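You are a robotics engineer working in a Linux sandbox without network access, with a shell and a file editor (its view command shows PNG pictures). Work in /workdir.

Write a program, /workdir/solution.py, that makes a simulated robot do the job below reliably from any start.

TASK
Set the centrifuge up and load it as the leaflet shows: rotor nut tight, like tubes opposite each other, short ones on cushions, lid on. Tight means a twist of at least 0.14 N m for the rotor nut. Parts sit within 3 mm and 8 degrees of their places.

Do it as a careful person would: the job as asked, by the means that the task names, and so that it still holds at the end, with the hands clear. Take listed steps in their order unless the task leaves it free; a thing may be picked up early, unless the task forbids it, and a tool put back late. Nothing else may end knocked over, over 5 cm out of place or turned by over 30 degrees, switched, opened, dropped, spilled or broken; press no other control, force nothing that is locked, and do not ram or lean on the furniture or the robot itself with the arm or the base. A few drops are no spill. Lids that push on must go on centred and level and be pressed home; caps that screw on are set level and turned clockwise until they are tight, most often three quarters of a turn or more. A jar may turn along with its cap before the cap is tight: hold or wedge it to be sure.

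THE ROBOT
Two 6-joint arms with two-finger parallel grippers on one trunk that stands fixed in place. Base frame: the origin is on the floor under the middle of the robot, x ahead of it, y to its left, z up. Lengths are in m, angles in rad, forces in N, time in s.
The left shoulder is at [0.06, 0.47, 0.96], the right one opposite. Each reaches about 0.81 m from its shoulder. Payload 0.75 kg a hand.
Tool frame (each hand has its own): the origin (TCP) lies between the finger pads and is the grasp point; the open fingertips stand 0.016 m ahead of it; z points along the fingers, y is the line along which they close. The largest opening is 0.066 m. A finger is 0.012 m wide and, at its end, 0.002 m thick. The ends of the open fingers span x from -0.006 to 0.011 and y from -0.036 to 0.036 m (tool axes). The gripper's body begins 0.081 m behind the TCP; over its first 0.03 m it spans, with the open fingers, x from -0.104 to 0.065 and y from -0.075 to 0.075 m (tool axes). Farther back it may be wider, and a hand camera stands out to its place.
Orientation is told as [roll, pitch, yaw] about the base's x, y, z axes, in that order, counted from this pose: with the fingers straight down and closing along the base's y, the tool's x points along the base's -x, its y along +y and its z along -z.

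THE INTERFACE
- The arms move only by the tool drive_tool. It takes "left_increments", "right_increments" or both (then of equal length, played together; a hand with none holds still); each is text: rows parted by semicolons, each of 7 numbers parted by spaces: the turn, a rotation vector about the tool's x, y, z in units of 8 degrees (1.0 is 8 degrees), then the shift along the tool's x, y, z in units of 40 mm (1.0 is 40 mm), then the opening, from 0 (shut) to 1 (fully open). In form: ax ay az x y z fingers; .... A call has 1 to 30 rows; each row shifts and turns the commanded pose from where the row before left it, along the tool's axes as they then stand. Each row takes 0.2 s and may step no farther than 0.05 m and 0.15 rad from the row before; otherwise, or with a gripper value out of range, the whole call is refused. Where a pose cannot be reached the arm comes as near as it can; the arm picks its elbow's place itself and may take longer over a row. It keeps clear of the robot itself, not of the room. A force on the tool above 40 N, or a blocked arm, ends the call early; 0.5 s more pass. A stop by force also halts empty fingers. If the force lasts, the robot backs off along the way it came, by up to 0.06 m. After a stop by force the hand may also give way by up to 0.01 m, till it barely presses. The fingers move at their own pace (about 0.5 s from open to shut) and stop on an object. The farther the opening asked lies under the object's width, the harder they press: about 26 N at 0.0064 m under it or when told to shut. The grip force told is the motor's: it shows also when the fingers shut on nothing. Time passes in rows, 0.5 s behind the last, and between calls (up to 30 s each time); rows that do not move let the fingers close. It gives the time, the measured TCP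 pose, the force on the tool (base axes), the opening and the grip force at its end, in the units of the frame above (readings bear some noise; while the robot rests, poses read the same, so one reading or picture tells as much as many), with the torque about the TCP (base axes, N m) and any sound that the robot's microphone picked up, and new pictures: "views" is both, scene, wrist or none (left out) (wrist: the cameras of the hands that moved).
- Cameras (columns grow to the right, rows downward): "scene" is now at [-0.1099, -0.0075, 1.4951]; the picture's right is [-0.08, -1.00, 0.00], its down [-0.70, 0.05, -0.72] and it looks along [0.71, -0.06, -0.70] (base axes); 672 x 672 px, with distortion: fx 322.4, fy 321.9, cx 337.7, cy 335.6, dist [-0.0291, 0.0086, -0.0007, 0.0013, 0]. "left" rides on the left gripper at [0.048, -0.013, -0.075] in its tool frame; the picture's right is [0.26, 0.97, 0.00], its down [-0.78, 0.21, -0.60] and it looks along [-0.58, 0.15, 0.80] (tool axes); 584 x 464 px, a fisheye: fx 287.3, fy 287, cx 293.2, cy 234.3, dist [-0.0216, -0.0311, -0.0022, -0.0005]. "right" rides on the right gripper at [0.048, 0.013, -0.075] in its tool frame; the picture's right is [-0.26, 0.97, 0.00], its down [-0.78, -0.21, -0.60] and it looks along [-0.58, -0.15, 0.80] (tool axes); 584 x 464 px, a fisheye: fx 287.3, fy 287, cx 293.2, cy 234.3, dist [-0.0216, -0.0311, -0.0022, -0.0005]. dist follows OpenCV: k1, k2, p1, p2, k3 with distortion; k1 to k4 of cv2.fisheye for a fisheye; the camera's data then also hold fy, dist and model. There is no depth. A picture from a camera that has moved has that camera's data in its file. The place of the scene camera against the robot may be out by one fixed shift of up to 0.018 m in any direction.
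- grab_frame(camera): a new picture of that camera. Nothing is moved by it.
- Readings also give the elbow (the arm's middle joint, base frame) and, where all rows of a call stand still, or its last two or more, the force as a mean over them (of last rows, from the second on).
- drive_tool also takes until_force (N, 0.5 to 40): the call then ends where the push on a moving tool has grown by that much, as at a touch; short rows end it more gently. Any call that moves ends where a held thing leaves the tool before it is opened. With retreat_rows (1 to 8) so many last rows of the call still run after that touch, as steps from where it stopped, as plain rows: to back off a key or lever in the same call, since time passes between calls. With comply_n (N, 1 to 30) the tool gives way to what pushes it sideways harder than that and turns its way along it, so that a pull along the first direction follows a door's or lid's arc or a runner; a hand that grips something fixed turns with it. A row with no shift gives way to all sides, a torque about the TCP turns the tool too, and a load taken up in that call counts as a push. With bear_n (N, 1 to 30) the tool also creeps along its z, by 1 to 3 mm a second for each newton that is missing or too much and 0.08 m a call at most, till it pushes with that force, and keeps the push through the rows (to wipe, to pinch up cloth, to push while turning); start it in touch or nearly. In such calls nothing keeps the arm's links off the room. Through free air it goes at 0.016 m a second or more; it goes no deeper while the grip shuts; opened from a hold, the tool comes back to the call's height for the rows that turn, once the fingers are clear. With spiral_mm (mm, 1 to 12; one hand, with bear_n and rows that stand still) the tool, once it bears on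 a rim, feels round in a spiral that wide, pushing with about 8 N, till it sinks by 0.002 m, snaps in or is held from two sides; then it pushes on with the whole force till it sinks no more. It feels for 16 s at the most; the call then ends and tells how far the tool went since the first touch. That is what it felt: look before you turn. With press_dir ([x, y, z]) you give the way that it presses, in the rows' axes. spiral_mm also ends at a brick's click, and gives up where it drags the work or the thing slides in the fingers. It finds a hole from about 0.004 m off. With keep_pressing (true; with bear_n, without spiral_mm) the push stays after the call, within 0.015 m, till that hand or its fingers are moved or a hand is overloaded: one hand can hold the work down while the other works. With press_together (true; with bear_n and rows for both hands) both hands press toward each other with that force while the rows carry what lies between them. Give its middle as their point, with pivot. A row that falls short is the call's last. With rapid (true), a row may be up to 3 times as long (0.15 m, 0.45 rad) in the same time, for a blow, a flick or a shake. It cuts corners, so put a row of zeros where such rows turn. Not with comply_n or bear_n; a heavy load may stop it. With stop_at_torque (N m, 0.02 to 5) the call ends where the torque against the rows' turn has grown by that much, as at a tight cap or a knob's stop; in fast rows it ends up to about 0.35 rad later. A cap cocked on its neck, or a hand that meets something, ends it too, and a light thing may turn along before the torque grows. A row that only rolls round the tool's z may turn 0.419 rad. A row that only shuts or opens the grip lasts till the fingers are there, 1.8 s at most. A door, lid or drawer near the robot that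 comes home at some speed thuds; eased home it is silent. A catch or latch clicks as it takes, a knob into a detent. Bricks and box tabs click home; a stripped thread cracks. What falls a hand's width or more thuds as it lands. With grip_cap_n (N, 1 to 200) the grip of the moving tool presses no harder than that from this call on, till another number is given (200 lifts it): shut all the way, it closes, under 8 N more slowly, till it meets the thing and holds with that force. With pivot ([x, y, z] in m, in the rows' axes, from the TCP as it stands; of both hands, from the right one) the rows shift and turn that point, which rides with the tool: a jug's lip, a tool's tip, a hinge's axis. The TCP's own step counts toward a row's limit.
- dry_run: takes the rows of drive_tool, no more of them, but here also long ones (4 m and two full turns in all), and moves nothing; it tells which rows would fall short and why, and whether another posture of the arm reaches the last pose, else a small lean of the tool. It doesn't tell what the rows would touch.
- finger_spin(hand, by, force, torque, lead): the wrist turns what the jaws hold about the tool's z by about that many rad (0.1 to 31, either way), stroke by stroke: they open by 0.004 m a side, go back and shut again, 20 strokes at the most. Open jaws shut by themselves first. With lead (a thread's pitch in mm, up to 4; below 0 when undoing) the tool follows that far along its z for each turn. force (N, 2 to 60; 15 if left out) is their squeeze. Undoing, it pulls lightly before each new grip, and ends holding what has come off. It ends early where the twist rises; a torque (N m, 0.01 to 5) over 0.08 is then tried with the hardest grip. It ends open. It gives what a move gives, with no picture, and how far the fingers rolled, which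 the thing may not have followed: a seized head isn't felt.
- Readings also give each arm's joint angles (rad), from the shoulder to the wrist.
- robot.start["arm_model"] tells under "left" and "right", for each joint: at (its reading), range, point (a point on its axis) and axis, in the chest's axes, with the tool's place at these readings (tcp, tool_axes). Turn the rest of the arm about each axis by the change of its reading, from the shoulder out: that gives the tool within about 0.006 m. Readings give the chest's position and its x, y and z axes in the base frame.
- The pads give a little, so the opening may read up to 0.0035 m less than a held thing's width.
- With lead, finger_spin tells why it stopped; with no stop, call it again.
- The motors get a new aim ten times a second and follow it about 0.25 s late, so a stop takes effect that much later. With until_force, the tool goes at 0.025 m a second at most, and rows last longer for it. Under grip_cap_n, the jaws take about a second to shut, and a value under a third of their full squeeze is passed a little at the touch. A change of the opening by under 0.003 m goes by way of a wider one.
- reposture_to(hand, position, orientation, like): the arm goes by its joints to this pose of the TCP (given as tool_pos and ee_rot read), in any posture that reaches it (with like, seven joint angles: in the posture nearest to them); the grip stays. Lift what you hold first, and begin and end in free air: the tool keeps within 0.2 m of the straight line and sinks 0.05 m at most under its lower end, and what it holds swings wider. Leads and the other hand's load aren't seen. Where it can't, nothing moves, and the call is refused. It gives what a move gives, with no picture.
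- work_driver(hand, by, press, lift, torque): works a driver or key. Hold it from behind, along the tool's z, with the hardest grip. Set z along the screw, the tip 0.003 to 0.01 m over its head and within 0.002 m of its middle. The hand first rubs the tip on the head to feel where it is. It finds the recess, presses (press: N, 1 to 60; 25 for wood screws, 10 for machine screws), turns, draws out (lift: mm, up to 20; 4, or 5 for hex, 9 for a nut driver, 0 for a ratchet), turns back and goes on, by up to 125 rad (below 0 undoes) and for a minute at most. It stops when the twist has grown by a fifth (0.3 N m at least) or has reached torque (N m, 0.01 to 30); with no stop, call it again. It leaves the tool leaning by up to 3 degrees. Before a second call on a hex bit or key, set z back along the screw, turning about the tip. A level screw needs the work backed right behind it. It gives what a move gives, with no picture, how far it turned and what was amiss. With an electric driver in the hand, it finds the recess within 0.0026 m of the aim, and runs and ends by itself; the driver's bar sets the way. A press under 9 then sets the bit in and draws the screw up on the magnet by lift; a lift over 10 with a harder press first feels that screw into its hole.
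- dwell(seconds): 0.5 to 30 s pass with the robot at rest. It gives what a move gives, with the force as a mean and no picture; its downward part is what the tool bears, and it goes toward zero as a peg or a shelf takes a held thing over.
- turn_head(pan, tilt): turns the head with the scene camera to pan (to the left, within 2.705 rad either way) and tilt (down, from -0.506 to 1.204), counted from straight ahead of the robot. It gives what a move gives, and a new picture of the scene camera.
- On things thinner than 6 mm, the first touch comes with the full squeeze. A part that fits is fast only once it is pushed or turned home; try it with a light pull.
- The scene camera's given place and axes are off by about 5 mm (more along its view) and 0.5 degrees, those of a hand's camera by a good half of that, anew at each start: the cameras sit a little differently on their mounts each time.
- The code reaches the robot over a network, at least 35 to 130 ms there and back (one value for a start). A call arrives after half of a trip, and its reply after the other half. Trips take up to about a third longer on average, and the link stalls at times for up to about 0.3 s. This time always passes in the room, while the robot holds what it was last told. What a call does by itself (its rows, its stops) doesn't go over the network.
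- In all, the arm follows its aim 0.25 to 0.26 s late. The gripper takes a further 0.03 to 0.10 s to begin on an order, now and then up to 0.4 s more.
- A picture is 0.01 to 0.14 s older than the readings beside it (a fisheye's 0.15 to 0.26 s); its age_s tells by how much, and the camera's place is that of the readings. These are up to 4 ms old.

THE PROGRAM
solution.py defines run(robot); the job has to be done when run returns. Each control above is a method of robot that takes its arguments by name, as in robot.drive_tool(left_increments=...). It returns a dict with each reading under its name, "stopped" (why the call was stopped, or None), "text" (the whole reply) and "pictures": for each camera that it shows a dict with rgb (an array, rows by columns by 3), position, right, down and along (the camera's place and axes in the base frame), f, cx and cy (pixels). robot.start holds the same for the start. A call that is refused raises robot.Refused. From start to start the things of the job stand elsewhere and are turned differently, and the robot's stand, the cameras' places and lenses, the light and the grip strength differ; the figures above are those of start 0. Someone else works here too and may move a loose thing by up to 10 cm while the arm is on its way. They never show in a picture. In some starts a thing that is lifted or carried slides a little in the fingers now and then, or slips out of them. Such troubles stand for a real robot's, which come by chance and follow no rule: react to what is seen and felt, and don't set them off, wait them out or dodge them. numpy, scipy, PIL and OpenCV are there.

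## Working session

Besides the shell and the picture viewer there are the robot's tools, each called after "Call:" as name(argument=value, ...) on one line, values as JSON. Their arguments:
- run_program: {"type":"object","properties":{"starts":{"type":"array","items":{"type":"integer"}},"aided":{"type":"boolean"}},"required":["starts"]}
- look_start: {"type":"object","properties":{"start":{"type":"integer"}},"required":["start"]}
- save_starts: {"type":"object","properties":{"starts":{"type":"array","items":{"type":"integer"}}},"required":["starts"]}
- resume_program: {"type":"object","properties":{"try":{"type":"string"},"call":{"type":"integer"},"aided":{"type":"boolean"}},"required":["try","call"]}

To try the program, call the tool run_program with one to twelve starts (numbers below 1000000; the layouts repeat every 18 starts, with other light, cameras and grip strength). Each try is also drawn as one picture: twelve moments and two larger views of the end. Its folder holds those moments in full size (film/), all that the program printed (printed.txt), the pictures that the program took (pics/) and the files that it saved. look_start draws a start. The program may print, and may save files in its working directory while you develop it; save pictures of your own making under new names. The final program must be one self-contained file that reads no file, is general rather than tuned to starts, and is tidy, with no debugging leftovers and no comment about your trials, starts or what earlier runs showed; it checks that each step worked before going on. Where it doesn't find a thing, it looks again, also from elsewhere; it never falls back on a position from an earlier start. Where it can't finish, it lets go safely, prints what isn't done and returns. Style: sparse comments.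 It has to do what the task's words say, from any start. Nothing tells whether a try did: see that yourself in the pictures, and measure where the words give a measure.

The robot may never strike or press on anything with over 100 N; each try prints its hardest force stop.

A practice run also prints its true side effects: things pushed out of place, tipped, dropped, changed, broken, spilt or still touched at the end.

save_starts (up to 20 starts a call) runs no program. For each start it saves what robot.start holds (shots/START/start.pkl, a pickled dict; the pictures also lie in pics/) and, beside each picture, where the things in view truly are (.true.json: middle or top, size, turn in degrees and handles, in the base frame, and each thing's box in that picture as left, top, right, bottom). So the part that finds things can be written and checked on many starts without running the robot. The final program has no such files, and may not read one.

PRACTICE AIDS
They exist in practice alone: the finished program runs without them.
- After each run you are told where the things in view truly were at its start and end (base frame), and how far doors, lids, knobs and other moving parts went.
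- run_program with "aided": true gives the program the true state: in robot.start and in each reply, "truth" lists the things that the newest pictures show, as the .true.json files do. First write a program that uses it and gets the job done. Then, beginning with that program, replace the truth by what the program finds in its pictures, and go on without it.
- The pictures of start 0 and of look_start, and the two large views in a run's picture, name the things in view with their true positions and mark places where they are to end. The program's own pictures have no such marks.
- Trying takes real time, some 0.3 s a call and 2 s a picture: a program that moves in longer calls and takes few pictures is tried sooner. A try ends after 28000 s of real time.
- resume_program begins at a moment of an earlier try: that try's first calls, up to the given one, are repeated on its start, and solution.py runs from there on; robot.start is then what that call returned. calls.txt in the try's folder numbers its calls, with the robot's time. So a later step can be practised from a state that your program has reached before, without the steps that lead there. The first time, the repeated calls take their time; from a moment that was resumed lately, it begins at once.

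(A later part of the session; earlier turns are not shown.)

```bash
cd /workdir; cat src/p5_bench.py src/p6_plan.py
```

```text
# ---------------------------------------------------------------- what stands on the table

def likeness(view, kind, T):
    """How well the best blob of a picture fits a part in a pose, and that blob."""
    middle = carry(T, kind.middle)
    blobs = view.blobs(kind.hue)
    if not blobs or view.at(view.blind, view.project(middle)):
        return 0.0, None
    expected = Blob(view.project(carry(T, kind.patch)))
    size = np.linalg.norm(expected.axes)
    leeway = view.f[0] * (0.012 + 0.005 / norm(middle - pos(view.T))) + 0.15 * size
    misfits = [(norm(b.middle - expected.middle) / leeway) ** 2
               + (np.linalg.norm(b.axes - expected.axes) / (0.16 * size + 0.5)) ** 2 for b in blobs]
    return np.exp(-min(misfits)) * min(1, size / 8), blobs[int(np.argmin(misfits))]


class Bench:
    def __init__(self):
        self.machine, self.leaflet, self.trays, self.parts = Part(None, None), None, [], []
        self.missed = []

    def all(self, kind, seated=False):
        return [p for p in self.parts if p.kind is kind and p.seated == seated]

    def lacks(self, kind):
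        return sum(p.kind is kind for p in self.parts) < kind.count

    def floor(self, points):
        """The height of the surface under points."""
        height = np.zeros(np.shape(points)[:-1])
        for tray in self.trays:
            height[(abs(carry(inv(tray), points)[..., :2]) < TRAY_HALF).all(-1)] = TRAY_FLOOR
        P = carry(inv(self.machine.T), points)[..., :2]
        height[(abs(P - BODY_MIDDLE) < BODY_HALF).all(-1)] = DECK
        height[norm(P) < BOWL] = SHAFT_TOP if self.all(ROTOR, True) else BOWL_FLOOR
        return TABLE + height

    def off_wall(self, points):
        """How far points are from the wall along the right end of the table."""
        return points[..., 1] - self.machine.T[1, 3] + HALF_TABLE

    def gap(self, points, without=(), limit=0.03):
        """How far points are from everything but the table top, up to a limit."""
        P = np.reshape(points, (-1, 3))
        gap = np.minimum(np.minimum(box_gap(P[:, 0] - 0.17, P[:, 2] - 0.9), self.off_wall(P)), limit)
        if self.leaflet is not None:
            gap = np.minimum(gap, leaflet_gap(carry(inv(self.leaflet), P)))
        low = np.flatnonzero(P[:, 2] < TABLE + 0.165 + limit)
        solids = ([(self.machine.T, 0.24, machine_gap)] + [(tray, 0.2, tray_gap) for tray in self.trays]
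                  + [(p.T, np.hypot(p.kind.radius, p.kind.length), p.kind.gap) for p in self.parts if p not in without])
        P = P[low]
        squares = (P ** 2).sum(1)
        for T, reach, solid in solids:
            near = squares - 2 * P @ pos(T) + pos(T) @ pos(T) < (reach + limit) ** 2
            if near.any():
                gap[low[near]] = np.minimum(gap[low[near]], solid(carry(inv(T), P[near])))
        return gap.reshape(np.shape(points)[:-1])

    def casing(self, eye):
        """What shows of the centrifuge itself."""
        return deck_outline(eye) if self.all(ROTOR, True) else machine_outline(eye)

    def rotor_showing(self, eye):
        E, T = rotor_outline(eye), inv(self.machine.T) @ self.all(ROTOR, True)[0].T
        return E[seen_through(placed(T, E), carry(T, eye), RECESS - 2 * MM, DECK)]

    def landmark(self, eye):
        """The outline that the seats are found by: the centrifuge's, then that of its rim and its rotor."""
        for rotor in self.all(ROTOR, True):
            T = inv(self.machine.T) @ rotor.T
            return np.vstack([rim_outline(eye), placed(T, self.rotor_showing(carry(inv(T), eye)))])
        return machine_outline(eye)

    def rotor_turn(self):
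        return heading(inv(self.machine.T) @ self.all(ROTOR, True)[0].T)

    def turn_rotor(self, by):
        """The rotor turns freely on the spindle and takes its load along."""
        M, rotor = self.machine.T, self.all(ROTOR, True)[0]
        rotor.T = M @ move(0, 0, ROTOR_FOOT) @ rz(self.rotor_turn() + by)
        for part in (p for p in self.parts if p.seated and p.kind.lies):
            part.T = M @ rz(by) @ inv(M) @ part.T

    def in_sight(self, view, part):
        return (not view.at(view.blind, view.project(part.middle()))
                and self.gap(np.linspace(part.middle(), pos(view.T), 60), [part]).min() > 0)

    def shaded(self, point, eyes):
        """Whether the centrifuge's casing hides a point on the table from each of some places."""
        share = np.clip((TABLE + DECK - point[2]) / np.maximum(eyes[..., 2:] - point[2], MM), 0, 1)
        crossing = carry(inv(self.machine.T), point + share * (eyes - point))[..., :2]
        return (abs(crossing - BODY_MIDDLE) < BODY_HALF).all(-1) & (self.floor(point) < TABLE + TRAY_RIM)

    def unhidden(self, view, part):
        """A picture without the places where other things stand in front of a part."""
        def away(thing):
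            return norm(thing.middle() - pos(view.T))

        hulls = [hull for p in self.parts if p is not part and p.kind.radius < 0.05 and away(p) < away(part) for hull in p.hulls()]
        if machine_gap(carry(inv(self.machine.T), np.linspace(pos(part.T), pos(view.T), 40))).min() < 0 and not self.aboard(part):
            hulls.append(carry(self.machine.T, BODY_CORNERS))
        return view.without(hulls)

    def aboard(self, part):
        return self.floor(part.middle()) > TABLE + TRAY_RIM

    def forget(self, part):
        self.parts.remove(part)
        self.missed.append(part)

    def guesses(self, view, blob, kind):
        """Poses in which a part could rest so as to show as a blob."""
        rests = [(kind.middle[2], [np.eye(4)])]
        if kind.lies:
            rests.append((kind.radius, rz(np.arange(12 if kind.length > 0.03 else 6) * 30 * DEG) @ ry(np.pi / 2)))
        for (height, turns), floor in itertools.product(rests, (0, TRAY_FLOOR, BOWL_FLOOR, SHAFT_TOP, DECK)):
            P = view.on_level(blob.middle, TABLE + floor + height)
            size = blob.area * (norm(P - pos(view.T)) / view.f[0]) ** 2 / (np.ptp(kind.patch[:, 0]) * np.ptp(kind.patch, axis=0)[1:])
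            if (size.max() > 0.4 and size.min() < 2 and abs(self.floor(P) - TABLE - floor) < MM and TABLE_EDGE < P[0] < 0.85
                    and self.gap(P, self.all(ROTOR, True)) > min(kind.grip_radius, height) / 2):
                for R in turns:
                    T = move(P) @ R @ move(-kind.middle)
                    yield move(P - view.on_level(Blob(view.project(carry(T, kind.patch))).middle, P[2])) @ T

    def find(self, views, kind, least):
        """Adds the parts of a kind that the pictures show and that are not yet known."""
        known = [likeness(view, p.kind, p.T) for view in views for p in self.parts if p.kind.hue == kind.hue]
        used, options = {blob for score, blob in known if score > 0.1}, []
        for view in views:
            for blob in view.blobs(kind.hue):
                guesses = [] if blob in used else [(likeness(view, kind, T)[0], T) for T in self.guesses(view, blob, kind)]
                guesses.sort(key=lambda guess: -guess[0] * (1 + axis(guess[1])[2]))
                options += [(T, [likeness(v, kind, T) for v in views]) for score, T in guesses[:3] if score > 0.25]
        while options:
            scores = [sum(s for s, blob in marks if blob not in used) * (0.75 + 0.25 * axis(T)[2]) for T, marks in options]
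            T, marks = options.pop(int(np.argmax(scores)))
            if max(scores) < least * (1 if self.lacks(kind) else 1 + 0.1 * len(views)):
                break
            part = Part(kind, T)
            seen = [(v, blob) for v, (s, blob) in zip(views, marks) if s > 0.1 and blob not in used]
            used |= {blob for _, blob in seen}
            matched = self.refine(sorted((v for v, _ in seen), key=lambda v: norm(pos(v.T) - pos(T)))[:3], part, 6 * MM)
            part.score = max(scores), matched  #D
            misled = sum(p.kind is kind and norm(p.middle() - part.middle()) < 0.012 for p in self.missed)
            if misled < 3 and self.gap(part.middle(), self.all(ROTOR, True)) > 2 * MM:
                self.parts.append(part)
                note('found', kind.name, len(views), six(part.T), np.round(part.score, 2))  #D

    def refine(self, views, part, reach):
        """Fits a resting part to pictures. Returns the share of its outline that was matched."""
        kind, about, shifts = part.kind, move(part.middle()), steps(reach, max(reach / 6, 1.5 * MM))
        if part.lying():
            turns = steps(1.5 if kind is CUSHION else np.pi, 0.1)
            part.T = search(views, kind.outline, part.T, grid(0, 0, turns, shifts[::2], shifts[::2], 0), about)
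        elif kind is not ROTOR and axis(part.T)[2] > np.cos(8 * DEG):
            part.T = about @ move(-kind.middle)
        turns = steps(0.52, 0.08) if kind is ROTOR else 0
        T = search(views, part.outline, part.T, grid(0, 0, turns, shifts, shifts, 0), about)
        sway = 5 if kind is ROTOR else 0 if kind in TUBES or part.lying() else 1.5
        part.T, matched = fit(views, part.outline, T, spread([sway, sway, 10], [5, 5, 1.5]), move(carry(T, kind.middle)))
        if len(views) == 1 and kind.radius < 0.05:
            self.ground(part, pos(views[0].T))
        return matched

    def ground(self, part, eye):
        """One picture tells the distance badly: slides a part along the line of sight onto the surface under it."""
        middle, kind = part.middle(), part.kind
        drop = middle[2] - self.floor(middle) - (kind.radius if part.lying() else kind.middle[2])
        if abs(drop) < 0.012 and not self.aboard(part):
            part.T = move(np.clip(drop, -5 * MM, 5 * MM) * (middle - eye) / max(eye[2] - middle[2], 0.05)) @ part.T


# ---------------------------------------------------------------- choosing grips, ways and viewpoints

TILTS, TURNS = steps(130 * DEG, 5 * DEG), np.arange(24) * 15 * DEG
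EASY, HOPELESS = 5, 45
GAPE, CARRY_HEIGHT = 0.010, TABLE + 0.14
TIPPING = np.arange(15) * 10 * DEG


class Seat:
    """A part's place on a host. Heights count up its axis: the rims that it passes on its way in, where it is let go,
    and how far in it must have got by then. Seated, it is out of sight up to sunk."""

    def __init__(self, kind, host, local, rims, release, enough, sunk=0.0, gape=0.008):
        self.kind, self.host, self.local, self.part = kind, host, local, None
        self.rims, self.release, self.enough, self.sunk, self.gape = rims, release, enough, sunk, gape

    def pose(self, height=0.0):
        return self.host.T @ self.local @ move(0, 0, height)

    def offset(self, part):
        return pos(inv(self.pose()) @ part.T)

    def showing(self, height):
        def outline(eye):
            E = self.kind.outline(eye)
            E[:, 6:] *= self.kind is not CUSHION
            return E[E[:, 2] + height > self.sunk - MM] if self.sunk else E
        return outline


class Stopover(Seat):
    """A place to stand a part on for a while."""

    def __init__(self, kind, point):
        super().__init__(kind, Part(None, move(point)), np.eye(4), (0.0,), -0.007, 0.006, gape=0.022)


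class Bed(Stopover):
    """A place to lay a fallen part down on, turned so that it can be taken by its top."""


def first(option):
    return option[0]


def raised(T, floor):
    """Tool poses, lifted a little where the fingertips would touch a surface."""
    tips = carry(T, finger_hulls(0.02)[0][:4])[..., 2].min(-1)
    return move(0, 0, np.clip(floor + 2 * MM - tips, 0, 4 * MM)) @ T


def grips(kind):
    """The tool in a part's frame, for all tilts about the line of the pads and all turns round the part."""
    return raised(move(0, 0, kind.grip_height) @ rz(TURNS) @ ry(np.pi - TILTS[:, None]) @ move(-PAD), 0)


def awkward(kind):
    """A cost for each tilt of the grip: the hand's camera should see a slim part a little from the side."""
    tilts = TILTS[:, None] / DEG - 22 * kind.lies
    return np.minimum((tilts / 45) ** 2, 2.9) + (tilts < -6 - 6 * kind.lies)


def strain(q, care=1.0):
    """The cost of a posture. With more care it shuns the stretched arm, which steers badly."""
    nearness, spare_reach = np.minimum(q - LOW, HIGH - q), 2 * FORE * (1 - np.cos((q[..., 2] - CRANK) / 2))
    cost = (3 * np.exp(-np.maximum(nearness, 0) / 0.08).sum(-1) + care * np.exp(-spare_reach / 0.009)
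            + 0.1 * abs(q[..., 3]) + 0.05 * abs(q[..., 5]))
    return np.where(nearness.min(-1) > 0, cost, np.inf)


def standoff(T):
    """The pose from which the camera sees a grip's place from clear above everything."""
    back = T @ move(0, 0, -0.1 / np.maximum(-axis(T)[..., 2], 0.6))
    return move(0, 0, np.maximum(0.02, CARRY_HEIGHT + 0.02 - back[..., 2, 3])) @ back


class Planner:
    def __init__(self, bench):
        self.bench, self.failed, self.barred = bench, [], lambda points: np.zeros(len(points), bool)

    def crowding(self, arm, poses, opening, without):
        """Grows from 0 to 10 as the hand's margin to its surroundings is used up."""
        P = hand_points(arm.side, opening)
        margin = 3 * MM + 0.08 * np.minimum(0.0165 - P[:, 2], 0.12)
        W = carry(poses, P)
        gap = np.minimum(self.bench.gap(W, without, 0.013), W[..., 2] - TABLE + 2 * MM)
        return 10 * np.maximum(1 - gap / margin, 0).max(-1) ** 2

    def cost(self, arm, stages, opening, without=(), extra=0.0, care=1.0):
        cost = np.max([strain(arm.joints(T), care) for T in stages], 0) + extra
        for T in stages:
            hopeful = cost < HOPELESS
            if hopeful.any():
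                cost[hopeful] += self.crowding(arm, T[hopeful], opening, without)
        return cost

    def grasps(self, part):
        T = part.T @ grips(part.kind)
        return raised(T, self.bench.floor(part.middle())) if part.lying() else T

    def pick_costs(self, arm, part, without=()):
        T = self.grasps(part)
        extra = (0.3 * strain(arm.joints(move(0, 0, 0.06) @ T)) + np.where(axis(T)[..., 2] < -0.2, 0, np.inf)
                 + 30 * np.maximum(abs(T[..., 2, 1]) - abs(axis(part.T)[2]) * 0.2, 0) ** 2)
        for view in (move(0, 0, 0.028) @ T, standoff(T)):
            extra += 5 * self.bench.shaded(part.middle(), pos(view @ arm.mount))
        extra += 1000 * np.maximum(0.012 - self.bench.off_wall(carry(standoff(T), np.vstack(hand_hulls(arm.side, 0)[-5:]))).min(-1), 0)
        for failed in self.failed:
            extra += 3 * np.exp(-(norm(pos(T @ arm.mount) - pos(failed @ arm.mount)) / 0.04) ** 2)
        if part.kind is ROTOR:
            extra[:, abs(wrap(TURNS + 90 * DEG, 60 * DEG)) > DEG] = np.inf
        return self.cost(arm, [T], part.kind.opening, [part, *without], extra)

    def hold_costs(self, arm, seat, holds, without):
        stages = [seat.pose(height) @ holds for height in (max(seat.release, 0), seat.rims[0] + 0.02)]
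        upturned = np.where(axis(stages[0])[..., 2] < -0.2, 0, np.inf)
        return self.cost(arm, stages, 2 * seat.kind.grip_radius + seat.gape, without, upturned, 10)

    def put_costs(self, arm, seat, without):
        """What each grip will cost at a seat, where the part may be turned about its axis."""
        if isinstance(seat, Bed):
            return awkward(seat.kind) * 0.1
        period = 4 if seat.kind is ROTOR else 1
        cost = self.hold_costs(arm, seat, grips(seat.kind), without).reshape(len(TILTS), -1, period).min(1)
        return np.tile(cost, len(TURNS) // period) + awkward(seat.kind)

    def grip(self, arm, part, seat, inertia=0.05):
        """The cost and the tool pose of the best grip that takes a part to a seat."""
        T = self.grasps(part)
        cost = self.pick_costs(arm, part) + self.put_costs(arm, seat, [part])
        best = np.unravel_index(np.argmin(cost + inertia * abs(arm.joints(T) - arm.q).sum(-1)), cost.shape)
        return cost[best], T[best]

    def spin(self, arm, seat):
        """The cost and the turn about its axis with which the held part is best put in its seat."""
        spins = rz(TURNS[::4] if seat.kind is ROTOR else TURNS)
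        cost = self.hold_costs(arm, seat, spins @ inv(arm.hold), [arm.held])
        best = np.argmin(cost + 0.05 * abs(arm.joints(seat.pose() @ spins @ inv(arm.hold)) - arm.q).sum(-1))
        return cost[best], spins[best]

    def stopovers(self, part, deck=True):
        """Free places on the table, on the trays and on the corners of the centrifuge."""
        bench, M = self.bench, self.bench.machine.T
        front = max(tray[0, 3] for tray in bench.trays) - TRAY_HALF[0]
        P = pos(grid(0, 0, 0, front + np.arange(0.01, 0.37, 0.02), M[1, 3] + steps(0.52, 0.02), 0))
        P = P[(abs(P[:, 1] - M[1, 3]) > np.where(P[:, 0] > M[0, 3], 0.25, 0.17)) & (norm(P - part.middle() * [1, 1, 0]) > 0.13)]
        P = P[~self.barred(P)]
        P[:, 2] = bench.floor(P)
        points = []
        for side in (P[:, 1] > M[1, 3], P[:, 1] < M[1, 3]):
            room = (bench.gap(P + 0.008 * UP, [part], part.kind.radius + 0.06) - 0.03 * norm(P - [0.42, M[1, 3], TABLE])) * side
            for _ in range(6):
                if room.max() > part.kind.radius:
                    points.append(P[room.argmax()])
                    room[norm(P - points[-1]) < 0.08] = 0
        if deck and part.kind.radius < 0.02:
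            corners = carry(M, [[x, y, DECK] for x in (-0.094, 0.094) for y in (-0.094, 0.094)])
            points += list(corners[bench.gap(corners + 0.022 * UP, [part]) > 0.02])
        return [Stopover(part.kind, point) for point in points]

    def relay(self, arms, part, onward=None, deck=True):
        """The cost, arm, part and place of the best move to somewhere from which a part is handier."""
        picks, options = {arm: self.pick_costs(arm, part) for arm in arms}, [(np.inf, None, part, None)]
        for place in self.stopovers(part, deck):
            there = Part(part.kind, place.pose())
            for arm in (a for a in arms if picks[a].min() < min(options, key=first)[0]):
                now = (picks[arm] + self.put_costs(arm, place, [part])).min()
                if now < min(options, key=first)[0]:
                    later = min((self.pick_costs(a, there, [part]) + (onward[a] if onward else awkward(part.kind))).min() for a in arms)
                    options.append((max(now, later) + 0.2 * min(now, later), arm, part, place))
        return min(options, key=first)

    def clearing(self, arms, part):
        """The best move of a neighbour that is in the way of taking a part."""
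        near = [p for p in self.bench.parts if not p.seated and p is not part and norm(p.middle() - part.middle()) < 0.16]
        tables = {arm: self.pick_costs(arm, part, near) + awkward(part.kind) + 0.02 * np.minimum(self.pick_costs(arm, part), 99) for arm in arms}
        arm = min(arms, key=lambda a: tables[a].min())
        T = self.grasps(part).reshape(-1, 4, 4)[tables[arm].argmin()]
        hand = carry(T, hand_points(arm.side, part.kind.opening))
        gap, blocker = min([(p.kind.gap(carry(inv(p.T), hand)).min(), p) for p in near] + [(0.01, None)], key=first)
        if blocker is None:
            return np.inf, None, part, None
        cost, *rest = self.relay(arms, blocker, deck=False)
        return max(cost, tables[arm].min()), *rest

    def turning(self, arms, part):
        """The best move that takes a fallen part from above and lays it down handier."""
        cost, arm = min(((self.pick_costs(arm, part).min(), arm) for arm in arms), key=first)
        points = [pos(place.pose()) for place in self.stopovers(part, False)]
        if not points:
            return np.inf, None, part, None
        room = self.bench.gap(np.array(points) + 0.008 * UP, [part], 0.07)
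        return cost, arm, part, Bed(part.kind, points[np.argmin(0.1 * norm(points - SHOULDER[arm.side]) - room)])

    def face(self, arms, cushion):
        """Either end of a fallen cushion may count as its top."""
        ends = [cushion.T, cushion.T @ move(0, 0, CUSHION.length) @ rx(np.pi)]
        costs = [min((self.pick_costs(arm, Part(CUSHION, T), [cushion]) + awkward(CUSHION))[abs(TILTS) < 1.1].min() for arm in arms) for T in ends]
        cushion.T = ends[np.argmin(costs)]

    def tables(self, arms, seats):
        """The loose parts for some seats, the cost by part, seat and arm, and the cost of each grip at the seats."""
        parts = [p for p in self.bench.parts if not p.seated and any(p.kind is seat.kind for seat in seats)]
        for cushion in (p for p in parts if p.kind is CUSHION and p.lying()):
            self.face(arms, cushion)
        picks = {(arm, part): self.pick_costs(arm, part) for arm in arms for part in parts}
        puts = {(arm, seat): self.put_costs(arm, seat, parts) for arm in arms for seat in seats}
        return parts, np.array([[[(picks[arm, part] + puts[arm, seat]).min() if part.kind is seat.kind else np.inf
                                  for arm in arms] for seat in seats] for part in parts]), puts

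    def easiest_pair(self, arms, seats):
        """Which two opposite seats are filled most easily."""
        _, costs, puts = self.tables(arms, seats)
        relayed = np.array([min(puts[arm, seat].min() for arm in arms) for seat in seats]) + 3
        costs = np.minimum(costs.min(2), relayed) ** 2
        note('pairs', costs ** 0.5)  #D
        return int(np.argmin(np.minimum(costs[0, :3] + costs[-1, 3:], costs[-1, :3] + costs[0, 3:])))

    def next_move(self, arms, seats):
        """The arm, part and place of the easiest move that brings the filling of some seats nearer."""
        parts, costs, puts = self.tables(arms, seats)
        match = [[part.kind is not seat.kind for seat in seats] for part in parts]
        pairs = zip(*linear_sum_assignment(np.minimum(costs.min(2), 15) + 100 * np.array(match)))
        i, j = min(((i, j) for i, j in pairs if not match[i][j]), key=lambda pair: costs[pair].min())
        if parts[i].tray is not None:
            return None, parts[i], seats[j]
        options = [(costs[i, j].min(), arms[costs[i, j].argmin()], parts[i], seats[j])]
        if options[0][0] > EASY:
            cost, *rest = self.relay(arms, parts[i], {arm: puts[arm, seats[j]] for arm in arms})
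            options.append((cost + 3, *rest))
        if min(options, key=first)[0] > EASY + 3:
            cost, *rest = self.clearing(arms, parts[i])
            options.append((cost + 5, *rest))
            if parts[i].lying():
                cost, *rest = self.turning(arms, parts[i])
                options.append((cost + 9, *rest))
        note('options', parts[i].kind.name, pos(parts[i].T).round(3), [(round(o[0], 1), o[1] and o[1].side[0], o[2].kind.name, o[3] and pos(o[3].pose()).round(3).tolist()) for o in options])  #D
        return self.choose(options)

    def choose(self, options):
        cost, arm, part, place = min(options, key=first)
        if cost > HOPELESS:
            self.bench.forget(options[0][2])
            raise Trouble('no hand can get at the %s' % options[0][2].kind.name)
        return arm, part, place

    def room_needed(self, arms):
        """The parts that are shut in behind the centrifuge, and the shift of it that lets a hand get at them."""
        bench, M = self.bench, self.bench.machine.T

        def cost(part):
            worse = Part(part.kind, move(2 * MM, 0, -MM) @ part.T)
            return min((self.pick_costs(arm, worse, bench.parts) + awkward(part.kind)).min() for arm in arms)

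        def gap(points):
            return machine_gap(carry(inv(bench.machine.T), points)).min()

        behind_it = [p for p in bench.parts if p.middle()[0] > M[0, 3] + 0.05 and abs(p.middle()[1] - M[1, 3]) < 0.25]
        shut_in = {p: c for p, c in zip(behind_it, map(cost, behind_it)) if c > EASY + 1}
        rims = np.vstack([carry(tray, tray_outline(UP)[:, :3]) for tray in bench.trays])
        most = carry(M, BODY_CORNERS[:4])[:, 0].mean() + OVERHANG - TABLE_EDGE
        options = [(sum(shut_in.values()), [], np.zeros(3))]
        for aside, forth in itertools.product((0, -0.028, 0.028), np.unique(np.minimum([0.02, 0.038, 0.055, 0.07, 0.085, 0.1], most))):
            shift = np.array([-forth, aside, 0])
            effort, bench.machine.T = 50 * norm(shift) + bool(aside) + (forth > most - 5 * MM), move(shift) @ M
            if (effort + (EASY - 1) * len(shut_in) < min(options, key=first)[0]
                    and gap([p.middle() for p in bench.parts]) > 0.02 and (gap(rims) > 0.01 or not aside)):
                costs = {p: max(cost(p), EASY - 1) for p in shut_in}
                options.append((effort + sum(costs.values()), [p for p in shut_in if costs[p] < shut_in[p] - 1], shift))
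        bench.machine.T = M
        note('room', [p.kind.name[:4] for p in shut_in], round(most / MM), ' '.join('%.0f,%.0f:%.1f' % (*s[:2] / MM, c) for c, _, s in options), '->', min(options, key=first)[2] / MM, len(min(options, key=first)[1]))  #D
        return min(options, key=first)[1:]

    def with_tray(self, i, tray):
        """A planner for the table with one tray elsewhere or gone, and without the loose parts."""
        bench = copy.copy(self.bench)
        bench.parts = [p for p in bench.parts if p.seated]
        bench.trays = bench.trays[:i] + [tray] * (tray is not None) + bench.trays[i + 1:]
        return Planner(bench)

    def dragging(self, arm, i, goal):
        """The best grip, in a tray's frame, by which to drag it to a pose."""
        holds = (HOLDERS[:, None, None] @ grips(HOLDER)[abs(TILTS) < 0.7]).reshape(-1, 4, 4)
        cost = sum(self.with_tray(i, T).cost(arm, [T @ holds], HOLDER.opening) for T in (self.bench.trays[i], goal))
        T = self.bench.trays[i] @ holds
        return holds[np.argmin(cost + strain(arm.joints(standoff(T))) + 3 * axis(T)[:, 2] + 5 * abs(holds[:, 1, 3]))]

    def tipping(self, arm, i, tray, outward):
        """The cost and the grip, in a tray's frame, with which it is best tipped over."""
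        holds = (HOLDERS[0 if outward > 0 else -1] @ grips(HOLDER)).reshape(-1, 4, 4)
        stages = tipped(tray, outward, TIPPING)[:, None] @ holds
        jumps = np.where(abs(np.diff(arm.joints(stages), axis=0)).max((0, 2)) < 0.7, 0, np.inf)
        cost = self.with_tray(i, tray).cost(arm, stages[:1], HOLDER.opening, extra=jumps + strain(arm.joints(standoff(stages[0]))))
        cost = self.with_tray(i, None).cost(arm, stages[1:], 2 * HOLDER.grip_radius, extra=cost)
        return cost.min(), holds[cost.argmin()]

    def apart(self, arm, q, other, other_q):
        """The gap between two arms for each of the first one's postures, against all of the other's."""
        def cloud(a, joints):
            hand = carry(a.pose(joints), hand_points(a.side, a.opening)[::7])
            return np.concatenate([hand, a.forearm(joints)], 1), np.repeat([0.01, 0.045], [hand.shape[1], 7])

        (P, r), (Q, s) = cloud(arm, np.atleast_2d(q)), cloud(other, np.atleast_2d(other_q))
        return np.array([(cdist(points, Q.reshape(-1, 3)) - r[:, None] - np.tile(s, len(Q))).min() for points in P])

    def headroom(self, arm, q):
        P = hand_points(arm.side, max(arm.opening, arm.grip * STROKE))[::2]
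        if arm.held:
            P = np.vstack([P, carry(arm.hold, np.vstack(arm.held.kind.hulls))])
        W = carry(arm.pose(q), P)
        return np.minimum(self.bench.gap(W, [arm.held]), W[..., 2] - TABLE - 0.09).min(-1)

    def way(self, arm, goal):
        """Joint angles from here to a goal, arching as high as needed to clear everything."""
        s = np.linspace(0, 1, int(abs(goal - arm.q).max() / 0.06) + 4)[:, None]
        options = []
        for rise in (0, 0.08, 0.16, 0.28, 0.45):
            path = arm.q + s * (goal - arm.q) - rise * np.sqrt(4 * s * (1 - s)) * np.eye(6)[1]
            room = self.headroom(arm, path)
            options.append((room[1:-1].min(), path[1:]))
            if options[-1][0] >= min(0.025, room[0] - MM, room[-1] - MM):
                break
        return max(options, key=first)[1]

    def viewpoints(self, arm, target, distance):
        """Postures that show a point from clear above the table, and how steeply each looks down."""
        toward = target - SHOULDER[arm.side]
        turn, tilt, roll = np.array(list(itertools.product(steps(0.6, 0.3), np.arange(-0.45, 1.3, 0.15), steps(2.6, 0.65)))).T
        R = aim(np.arctan2(toward[1], toward[0]) + turn, tilt) @ rz(roll)
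        C = R @ arm.mount @ rx(0.12)
        q = arm.joints(move(target - pos(C) - distance * axis(C)) @ R)
        good = (slack(q) > 0.05) & (axis(C)[:, 2] < -0.5)
        P = carry(arm.pose(q[good]), hand_points(arm.side, STROKE)[::5])
        good[good] = ((P[..., 2].min(1) > CARRY_HEIGHT) & (self.bench.gap(P).min(1) > 0.029)
                      & (abs(P[..., 1]).max(1) < max(0.58, abs(target[1]) + 0.08)))
        return q[good], -axis(C)[good, 2]
```

```bash
cd /workdir; cat src/p7_see.py
```

```text
# ---------------------------------------------------------------- moving about and looking

def neutral(view, machine):
    """The camera's colour cast, from the grey bowl."""
    colour = np.median(view.at(view.rgb, view.project(carry(machine, hoop(0.06, BOWL_FLOOR, 60, ANY)[:, :3]))), 0)
    return colour / colour.mean()


def spot_machine(view, near, reach, swing):
    """The centrifuge's pose by its recess and its label, searched for round a pose."""
    shifts = grid(0, 0, 0, *(steps(r, 5 * MM if r > 0.15 else 4 * MM) for r in reach), 0)
    T = search([view], lambda eye: hoop(RECESS, DECK, 60, DARK), near, shifts)
    return search([view], label_outline, T, grid(0, 0, steps(swing, 0.03), 0, 0, 0))


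class Station:
    def __init__(self, robot):
        self.robot, self.bench = robot, Bench()
        self.planner, self.arms = Planner(self.bench), [Arm(robot, side) for side in SHOULDER]
        self.arms[0].twin, self.arms[1].twin = self.arms[::-1]
        self.scene_white, self.scene_fix, self.watcher = 1.0, np.eye(4), None

    def home(self, arm):
        return arm.joints(move(SHOULDER[arm.side] + [0.22, 0, 0.09]) @ aim(0, 0))

    def nearest(self, point):
        return min(self.arms, key=lambda arm: norm(point - SHOULDER[arm.side]))

    def travel(self, arm, goal, opening=None):
        twin = arm.twin
        for _ in range(2):
            path = self.planner.way(arm, np.clip(goal, LOW, HIGH))
            if self.planner.apart(arm, path[::2], twin, twin.q).min() < 0.04:
                twin.follow(self.planner.way(twin, self.home(twin)))
                self.watcher = None
            if opening is not None:
                arm.grip = opening / STROKE
            if not arm.follow(path, 0.7 if arm.held else 1.1):
                return
            self.lift(arm)
        raise Trouble('the %s arm was stopped on its way' % arm.side)

    def lift(self, arm, first_step=0.01 * UP):
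        T = move(first_step) @ arm.pose()
        lowest = carry(T @ arm.hold, np.vstack(arm.held.kind.hulls))[:, 2].min() if arm.held else T[2, 3] - 0.03
        arm.glide(T, move(0, 0, max(0.005, CARRY_HEIGHT - lowest)) @ T)

    def park(self, arm):
        if abs(arm.q - self.home(arm)).max() > 0.1:
            self.travel(arm, self.home(arm))

    def overview(self):
        view = View(self.robot.grab_frame(camera='scene')['pictures']['scene'], self.scene_white)
        view.T = self.scene_fix @ view.T
        return view.without([hull for arm in self.arms for hull in arm.hulls()])

    def wake(self):
        for arm in self.arms:
            arm.reposture(self.home(arm))
            arm.find_mount()

    def find_machine(self):
        for pan, tilt in ((0, 0.85), (0.3, 0.8), (-0.3, 0.8)):
            picture = self.robot.turn_head(pan=pan, tilt=tilt)['pictures']['scene']
            view = View(picture)
            T = spot_machine(view, move(0.45, 0, TABLE), (0.2, 0.4), np.pi)
            T, matched = fit([view], machine_outline, T, spread([0, 0, 5], [20, 20, 0]), spans=(4, 3, 2, 2))
            if matched > 0.6:
                self.bench.machine.T, self.scene_white = T, neutral(view, T)
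                return View(picture, self.scene_white)
        raise Trouble('the centrifuge was not found')

    def find_furniture(self, view):
        bench, y = self.bench, self.bench.machine.T[1, 3]
        shifts = steps(0.08, 8 * MM), steps(0.13, 8 * MM), 0
        bench.leaflet = search([view], leaflet_outline, move(0.77, y, TABLE), grid(0, 0, steps(0.28, 0.04), *shifts))
        turns = np.concatenate([steps(0.2, 0.04), steps(0.2, 0.04) + np.pi])
        bench.trays = [search([view], tray_outline, move(0.45, y + side, TABLE), grid(0, 0, turns, *shifts))
                       for side in (0.33, -0.33)]

    def calibrate(self):
        """Fits the arms' errors and the centrifuge's place to all sightings of it."""
        machine = self.bench.machine

        def residuals(x):
            M, found = move(x[0], x[1], TABLE) @ rz(x[2]), [(x[:2] - pos(machine.T)[:2]) / 0.02]
            for arm, errors in zip(self.arms, x[3:].reshape(2, -1)):
                found.append(errors / ERROR_SPREAD)
                if arm.sightings:
                    q, camera = map(np.array, zip(*arm.sightings))
                    miss = untwist(inv(M @ camera) @ true_pose(arm.side, q, errors) @ arm.mount)
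                    found.append((miss / spread(0.25, 1)).ravel())
            return np.concatenate(found)

        x = np.concatenate([pos(machine.T)[:2], [heading(machine.T)], *(arm.errors for arm in self.arms)])
        x = least_squares(residuals, x, loss='soft_l1', f_scale=2, x_scale=0.01, max_nfev=12).x
        machine.T = move(x[0], x[1], TABLE) @ rz(x[2])
        for arm, errors in zip(self.arms, x[3:].reshape(2, -1)):
            arm.errors = errors

    def get_bearings(self, arm):
        """Looks at the centrifuge from postures far apart, to learn what the arm's readings miss."""
        views, visited, machine = [], [], self.bench.machine
        for _ in range(10):
            q, steep = self.planner.viewpoints(arm, pos(machine.T) + 0.08 * UP, 0.24 if arm.sightings else 0.31)
            novelty = cdist(q * [3, 3, 2, 1, 1.5, 0.6], np.array(visited) * [3, 3, 2, 1, 1.5, 0.6]).min(1) if visited else -strain(q)
            visited.append(q[np.argmax(novelty - 0.4 * strain(q) - 0.05 * abs(q - arm.q).sum(1) + np.minimum(steep, 0.75) * 4)])
            self.travel(arm, visited[-1])
            view, reach = arm.look(), 0.17 if len(arm.sightings) < 2 else 0.05
            turns = steps(reach, 0.014)
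            T = search([view], machine_outline, machine.T, grid(turns, turns, steps(0.7 * reach, 0.03), 0, 0, steps(reach / 8, 0.02)), view.T)
            T, matched = fit([view], machine_outline, T, spread(4, 20), view.T, (12, 8, 6, 4, 3, 2, 2), machine.T)
            note('bearing', arm.side, round(matched, 2), len(view.outline(machine_outline, T)), six(inv(view.T) @ T @ inv(machine.T) @ view.T))  #D
            if matched > 0.85 and len(view.outline(machine_outline, T)) > 120:
                if not arm.sightings:
                    arm.white = neutral(view, T)
                else:
                    views.append((view, inv(T) @ view.T))
                arm.sightings.append((arm.q, inv(T) @ view.T))
                self.calibrate()
            if len(arm.sightings) >= 6:
                return views
        raise Trouble('the %s hand camera could not make out the centrifuge' % arm.side)

    def look_at(self, arm, target, distance, shun=()):
        q, steep = self.planner.viewpoints(arm, target, distance)
        if not len(q):
            return []
        cost = 4 * (1 - steep) + 0.3 * strain(q) + 0.1 * abs(q - arm.q).sum(1)
        for view in shun:
            cost += 2 * np.exp(-(norm(pos(arm.pose(q) @ arm.mount) - pos(view.T)) / 0.1) ** 2)
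        arm.fix = np.eye(4)
        self.travel(arm, q[cost.argmin()], None if arm.held else STROKE)
        return [arm.look()]

    def sweep(self, arm, shun=()):
        y, places = self.bench.machine.T[1, 3], ((0.64, 0.08), (0.65, 0.28), (0.62, 0.48), (0.38, 0.48), (0.38, 0.27))
        return [view for x, side in places
                for view in self.look_at(arm, np.array([x, y - MIRROR[arm.side] * side, TABLE]), 0.32, shun)]

    def survey(self):
        self.wake()
        scene = self.find_machine()
        self.find_furniture(scene)
        told, views, sightings = self.bench.machine.T, [], []
        for arm in self.arms:
            sightings += self.get_bearings(arm)
            self.park(self.arms[0])
        self.scene_fix = self.bench.machine.T @ inv(told)
        scene.T, self.bench.leaflet = self.scene_fix @ scene.T, self.scene_fix @ self.bench.leaflet
        for view, camera in sightings:
            view.T = self.bench.machine.T @ camera
        for arm in self.arms[::-1]:
            views += self.sweep(arm)
            self.park(arm)
        for i, tray in enumerate(self.scene_fix @ np.array(self.bench.trays)):
            near = [view for view in views if norm(pos(view.T) - pos(tray)) < 0.42]
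            self.bench.trays[i] = fit(near, tray_outline, tray, spread([0, 0, 3], [10, 10, 0]), spans=(10, 7, 5, 3))[0]
        for kind in KINDS:
            self.bench.find([scene, *views, *(view for view, _ in sightings)], kind, 0.6)
        note('machine', six(self.bench.machine.T), [(e.errors[18:] / MM).round(1) for e in self.arms])  #D

    def spot_tray(self, view, i, reach):
        """Finds a tray anew in a picture of its cups. Returns the share of its outline that was matched."""
        bench, shifts = self.bench, steps(reach, 4 * MM)
        view = view.without([hull for p in bench.parts if p.tray is None for hull in p.hulls()])
        cups = bench.trays[i] @ move(pos(HOLDERS).mean(0))
        T = search([view], tray_outline, bench.trays[i], grid(0, 0, steps(8 * reach, 0.03), shifts, shifts, 0), cups)
        T, matched = fit([view], tray_outline, T, spread([0.3, 0.3, 2], [4, 4, 1]), cups, (9, 6, 4, 3))
        note('  tray %.2f' % matched, six(inv(bench.trays[i]) @ T), six(T))  #D
        show('tray', view, tray_outline, T)  #D
        if matched > 0.4:
            bench.trays[i] = T
        return matched

    def peer(self, i):
        """Looks down into a tray's cups: one that hides a cushion is much darker than the empty ones."""
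        bench = self.bench
        free = [all(norm(pos(p.T) - cup) > 0.015 for p in bench.parts) for cup in pos(bench.trays[i] @ HOLDERS)]
        target = pos(bench.trays[i] @ HOLDERS).mean(0) + HOLDER_TOP * UP
        views = self.look_at(self.nearest(target), target, 0.25) if sum(free) > 3 else []
        for view in views:
            if self.spot_tray(view, i, 0.024) > 0.4:
                cups = bench.trays[i] @ HOLDERS[free] @ move(TRAY_FLOOR * UP)
                tops = view.project(carry(cups, hoop(0.004, CUSHION.length, 12, ANY)[:, :3]))
                grey = np.where(view.at(view.blind, tops).any(1), np.inf, view.at(view.rgb, tops).mean((1, 2)))
                note('  cups', grey)  #D
                if grey.min() < 0.64 * np.median(grey) < np.inf:
                    bench.parts.append(Part(CUSHION, cups[grey.argmin()], i))
        return views

    def hunt(self, kind):
        """Looks for missing parts, first round where one was last, then all over the table."""
        bench, views = self.bench, []

        def searches():
            for last in [p.middle() for p in bench.missed if p.kind is kind][-1:] * 3:
                yield self.look_at(self.nearest(last), np.array([*last[:2], bench.floor(last)]), 0.3, views)
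            for _ in range(2):
                for arm in self.arms:
                    yield self.sweep(arm, views) + self.look_at(arm, pos(bench.machine.T) + BOWL_FLOOR * UP, 0.3, views)
                    self.park(arm)
                    yield [self.overview()]
                for i in range(len(bench.trays) if kind is CUSHION else 0):
                    yield self.peer(i)
                bench.missed = []

        search_on = searches()
        while bench.lacks(kind):
            new = next(search_on, None)
            if new is None:
                raise Missing('the %s was not found' % kind.name)
            views += new
            if bench.lacks(kind):
                bench.find(views, kind, 0.5)

    def notice(self, view, wanted):
        """Brings the other loose parts up to date with a picture."""
        bench = self.bench
        for i, tray in enumerate(bench.trays):
            if wanted.kind.radius < 0.02 and norm(pos(tray @ HOLDERS) - wanted.middle()).min() < 0.1:
                T, matched = fit([view.without([h for p in bench.parts for h in p.hulls()])], tray_outline, tray,
                                 spread([0, 0, 1], [4, 4, 0]), move(wanted.middle()), (9, 6, 4, 3))
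                note('  tray %.2f' % matched, six(inv(tray) @ T))  #D
                show('tray', view, tray_outline, T)  #D
                bench.trays[i] = T if matched > 0.4 else tray
        for part in [p for p in bench.parts if not p.seated and p is not wanted]:
            if norm(part.middle() - pos(view.T)) > 0.3 or not bench.in_sight(view, part):
                continue
            patch = view.project(carry(part.T, part.kind.patch))
            if likeness(view, part.kind, part.T)[0] > 0.2 and part.kind.radius < 0.05:
                bench.refine([view], part, 3 * MM)
            elif not view.at(view.blind, patch).any():
                if view.at(view.mask(part.kind.hue), 0.7 * patch + 0.3 * patch.mean(0)).mean() < 0.1:
                    note('gone', part.kind.name, six(part.T))  #D
                    bench.forget(part)
        for kind in KINDS:
            if bench.lacks(kind):
                bench.find([view], kind, 0.5)

    def uncluttered(self, view):
        things = [p for p in self.bench.parts if p.kind not in (ROTOR, LID) and self.bench.aboard(p) or p.kind is ROTOR and not p.seated]
        return view.without([hull for p in things for hull in p.hulls()] + view.arm.twin.hulls())

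    def anchor(self, view, shape):
        """Corrects a hand's pose by where its camera sees the centrifuge."""
        arm, M, clear = view.arm, self.bench.machine.T, self.uncluttered(view)
        T, matched = fit([clear], shape, M, spread(0.7, 3), view.T, (9, 6, 4, 3, 2, 2))
        if matched < 0.7:
            turns = steps(0.045, 0.015)
            T = search([clear], shape, M, grid(turns, turns, turns[1::2], 0, 0, steps(0.008, 0.008)), view.T)
            T, matched = fit([clear], shape, T, spread(1, 4), view.T, prior=M)
        note('  anchor', shape.__name__[:4], arm.side, round(matched, 2), len(clear.outline(shape, T)), six(inv(view.T) @ T @ inv(M) @ view.T))  #D
        if shape.__name__ == 'landmark': show('anchor', clear, shape, T)  #D
        if matched < 0.55 or len(clear.outline(shape, T)) < 40:
            return False
        arm.correct(M @ inv(T))
        view.T = M @ inv(T) @ view.T
        return True

    def track(self, rotor, views):
        """Finds how the rotor is turned on its spindle."""
        bench, shifts = self.bench, steps(2 * MM, 2 * MM)
        for view in views:
            self.anchor(view, bench.casing)
        clear = [self.uncluttered(view) for view in views]
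        T = search(clear, bench.rotor_showing, rotor.T, grid(0, 0, steps(30 * DEG, DEG), shifts, shifts, 0), sigma=spread(6, 2))
        T, matched = fit(clear, bench.rotor_showing, T, spread([0.5, 0.5, 5], 1.5), spans=(4, 3, 2, 2))
        note('  track %.2f' % matched, [len(v.outline(bench.rotor_showing, T)) for v in clear], six(inv(rotor.T) @ T), '%.1f' % (bench.rotor_turn() / DEG))  #D
        bench.turn_rotor(heading(inv(rotor.T) @ T) if matched > 0.4 else 0)

    def relocate(self, arm, near):
        """Finds the centrifuge anew once it has moved, and takes along what is in it."""
        bench, views = self.bench, []
        for reach in (0.03, 0.11, 0.11):
            views += self.look_at(arm, pos(near) + 0.08 * UP, 0.26 + reach / 2, views)
            for view in views[-1:]:
                view = view.without(arm.twin.hulls() + (arm.twin.held.hulls() if arm.twin.held else []))
                T = spot_machine(view, near, (reach, reach), 0.6)
                T, matched = fit([view], bench.casing, T, spread([1, 1, 5], [10, 10, 3]), spans=(9, 6, 4, 3, 2, 2))
                note('relocate', round(matched, 2), six(inv(bench.machine.T) @ T))  #D
                if matched > 0.6:
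                    shift = level(T) @ inv(bench.machine.T)
                    for part in [p for p in bench.parts if bench.aboard(p) and p is not arm.twin.held] + [bench.machine]:
                        part.T = shift @ part.T
                    return
        raise Trouble('the centrifuge was lost from sight')

    def watch(self, arm, busy):
        """Brings an idle arm to where its camera sees the other hand's work from the side, clear of its postures."""
        target, across = pos(self.bench.machine.T) + DECK * UP, arm.twin.pose(busy[-1])[:3, 1]
        q, steep = map(np.concatenate, zip(*(self.planner.viewpoints(arm, target, d) for d in (0.27, 0.32, 0.38, 0.45))))
        line_of_sight = target - pos(arm.pose(q) @ arm.mount)
        cost = (6 * abs(steep - 0.7) + 0.3 * strain(q) + 0.15 * abs(q - arm.q).sum(1) + 15 * norm(line_of_sight)
                + 8 * norm(pos(arm.pose(q)) - SHOULDER[arm.side]) - 3 * np.minimum(abs(unit(line_of_sight) @ across), 0.5))
        q = q[np.argsort(cost)]
        busy = np.vstack([busy, self.planner.way(arm.twin, busy[0])[::3]])
        for goal in (goal for goal in q if self.planner.apart(arm, goal, arm.twin, busy)[0] > 0.055):
            if abs(goal - arm.q).max() > 0.15 or self.watcher is not arm:
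                arm.fix = np.eye(4)
                self.travel(arm, goal, STROKE)
            self.watcher = arm
            return
        note('no watcher')  #D
        self.watcher = None
        self.park(arm)

    def sight(self, arm, own=None):
        """Pictures of the bowl from a working hand and from the watching one, each set right by the centrifuge."""
        views = [own or arm.look()] + ([arm.twin.look()] if self.watcher is arm.twin else [])
        for rotor in self.bench.all(ROTOR, True):
            self.track(rotor, views)
        return [view if view.arm is arm else view.without(arm.hulls()) for view in views if self.anchor(view, self.bench.landmark)]
```

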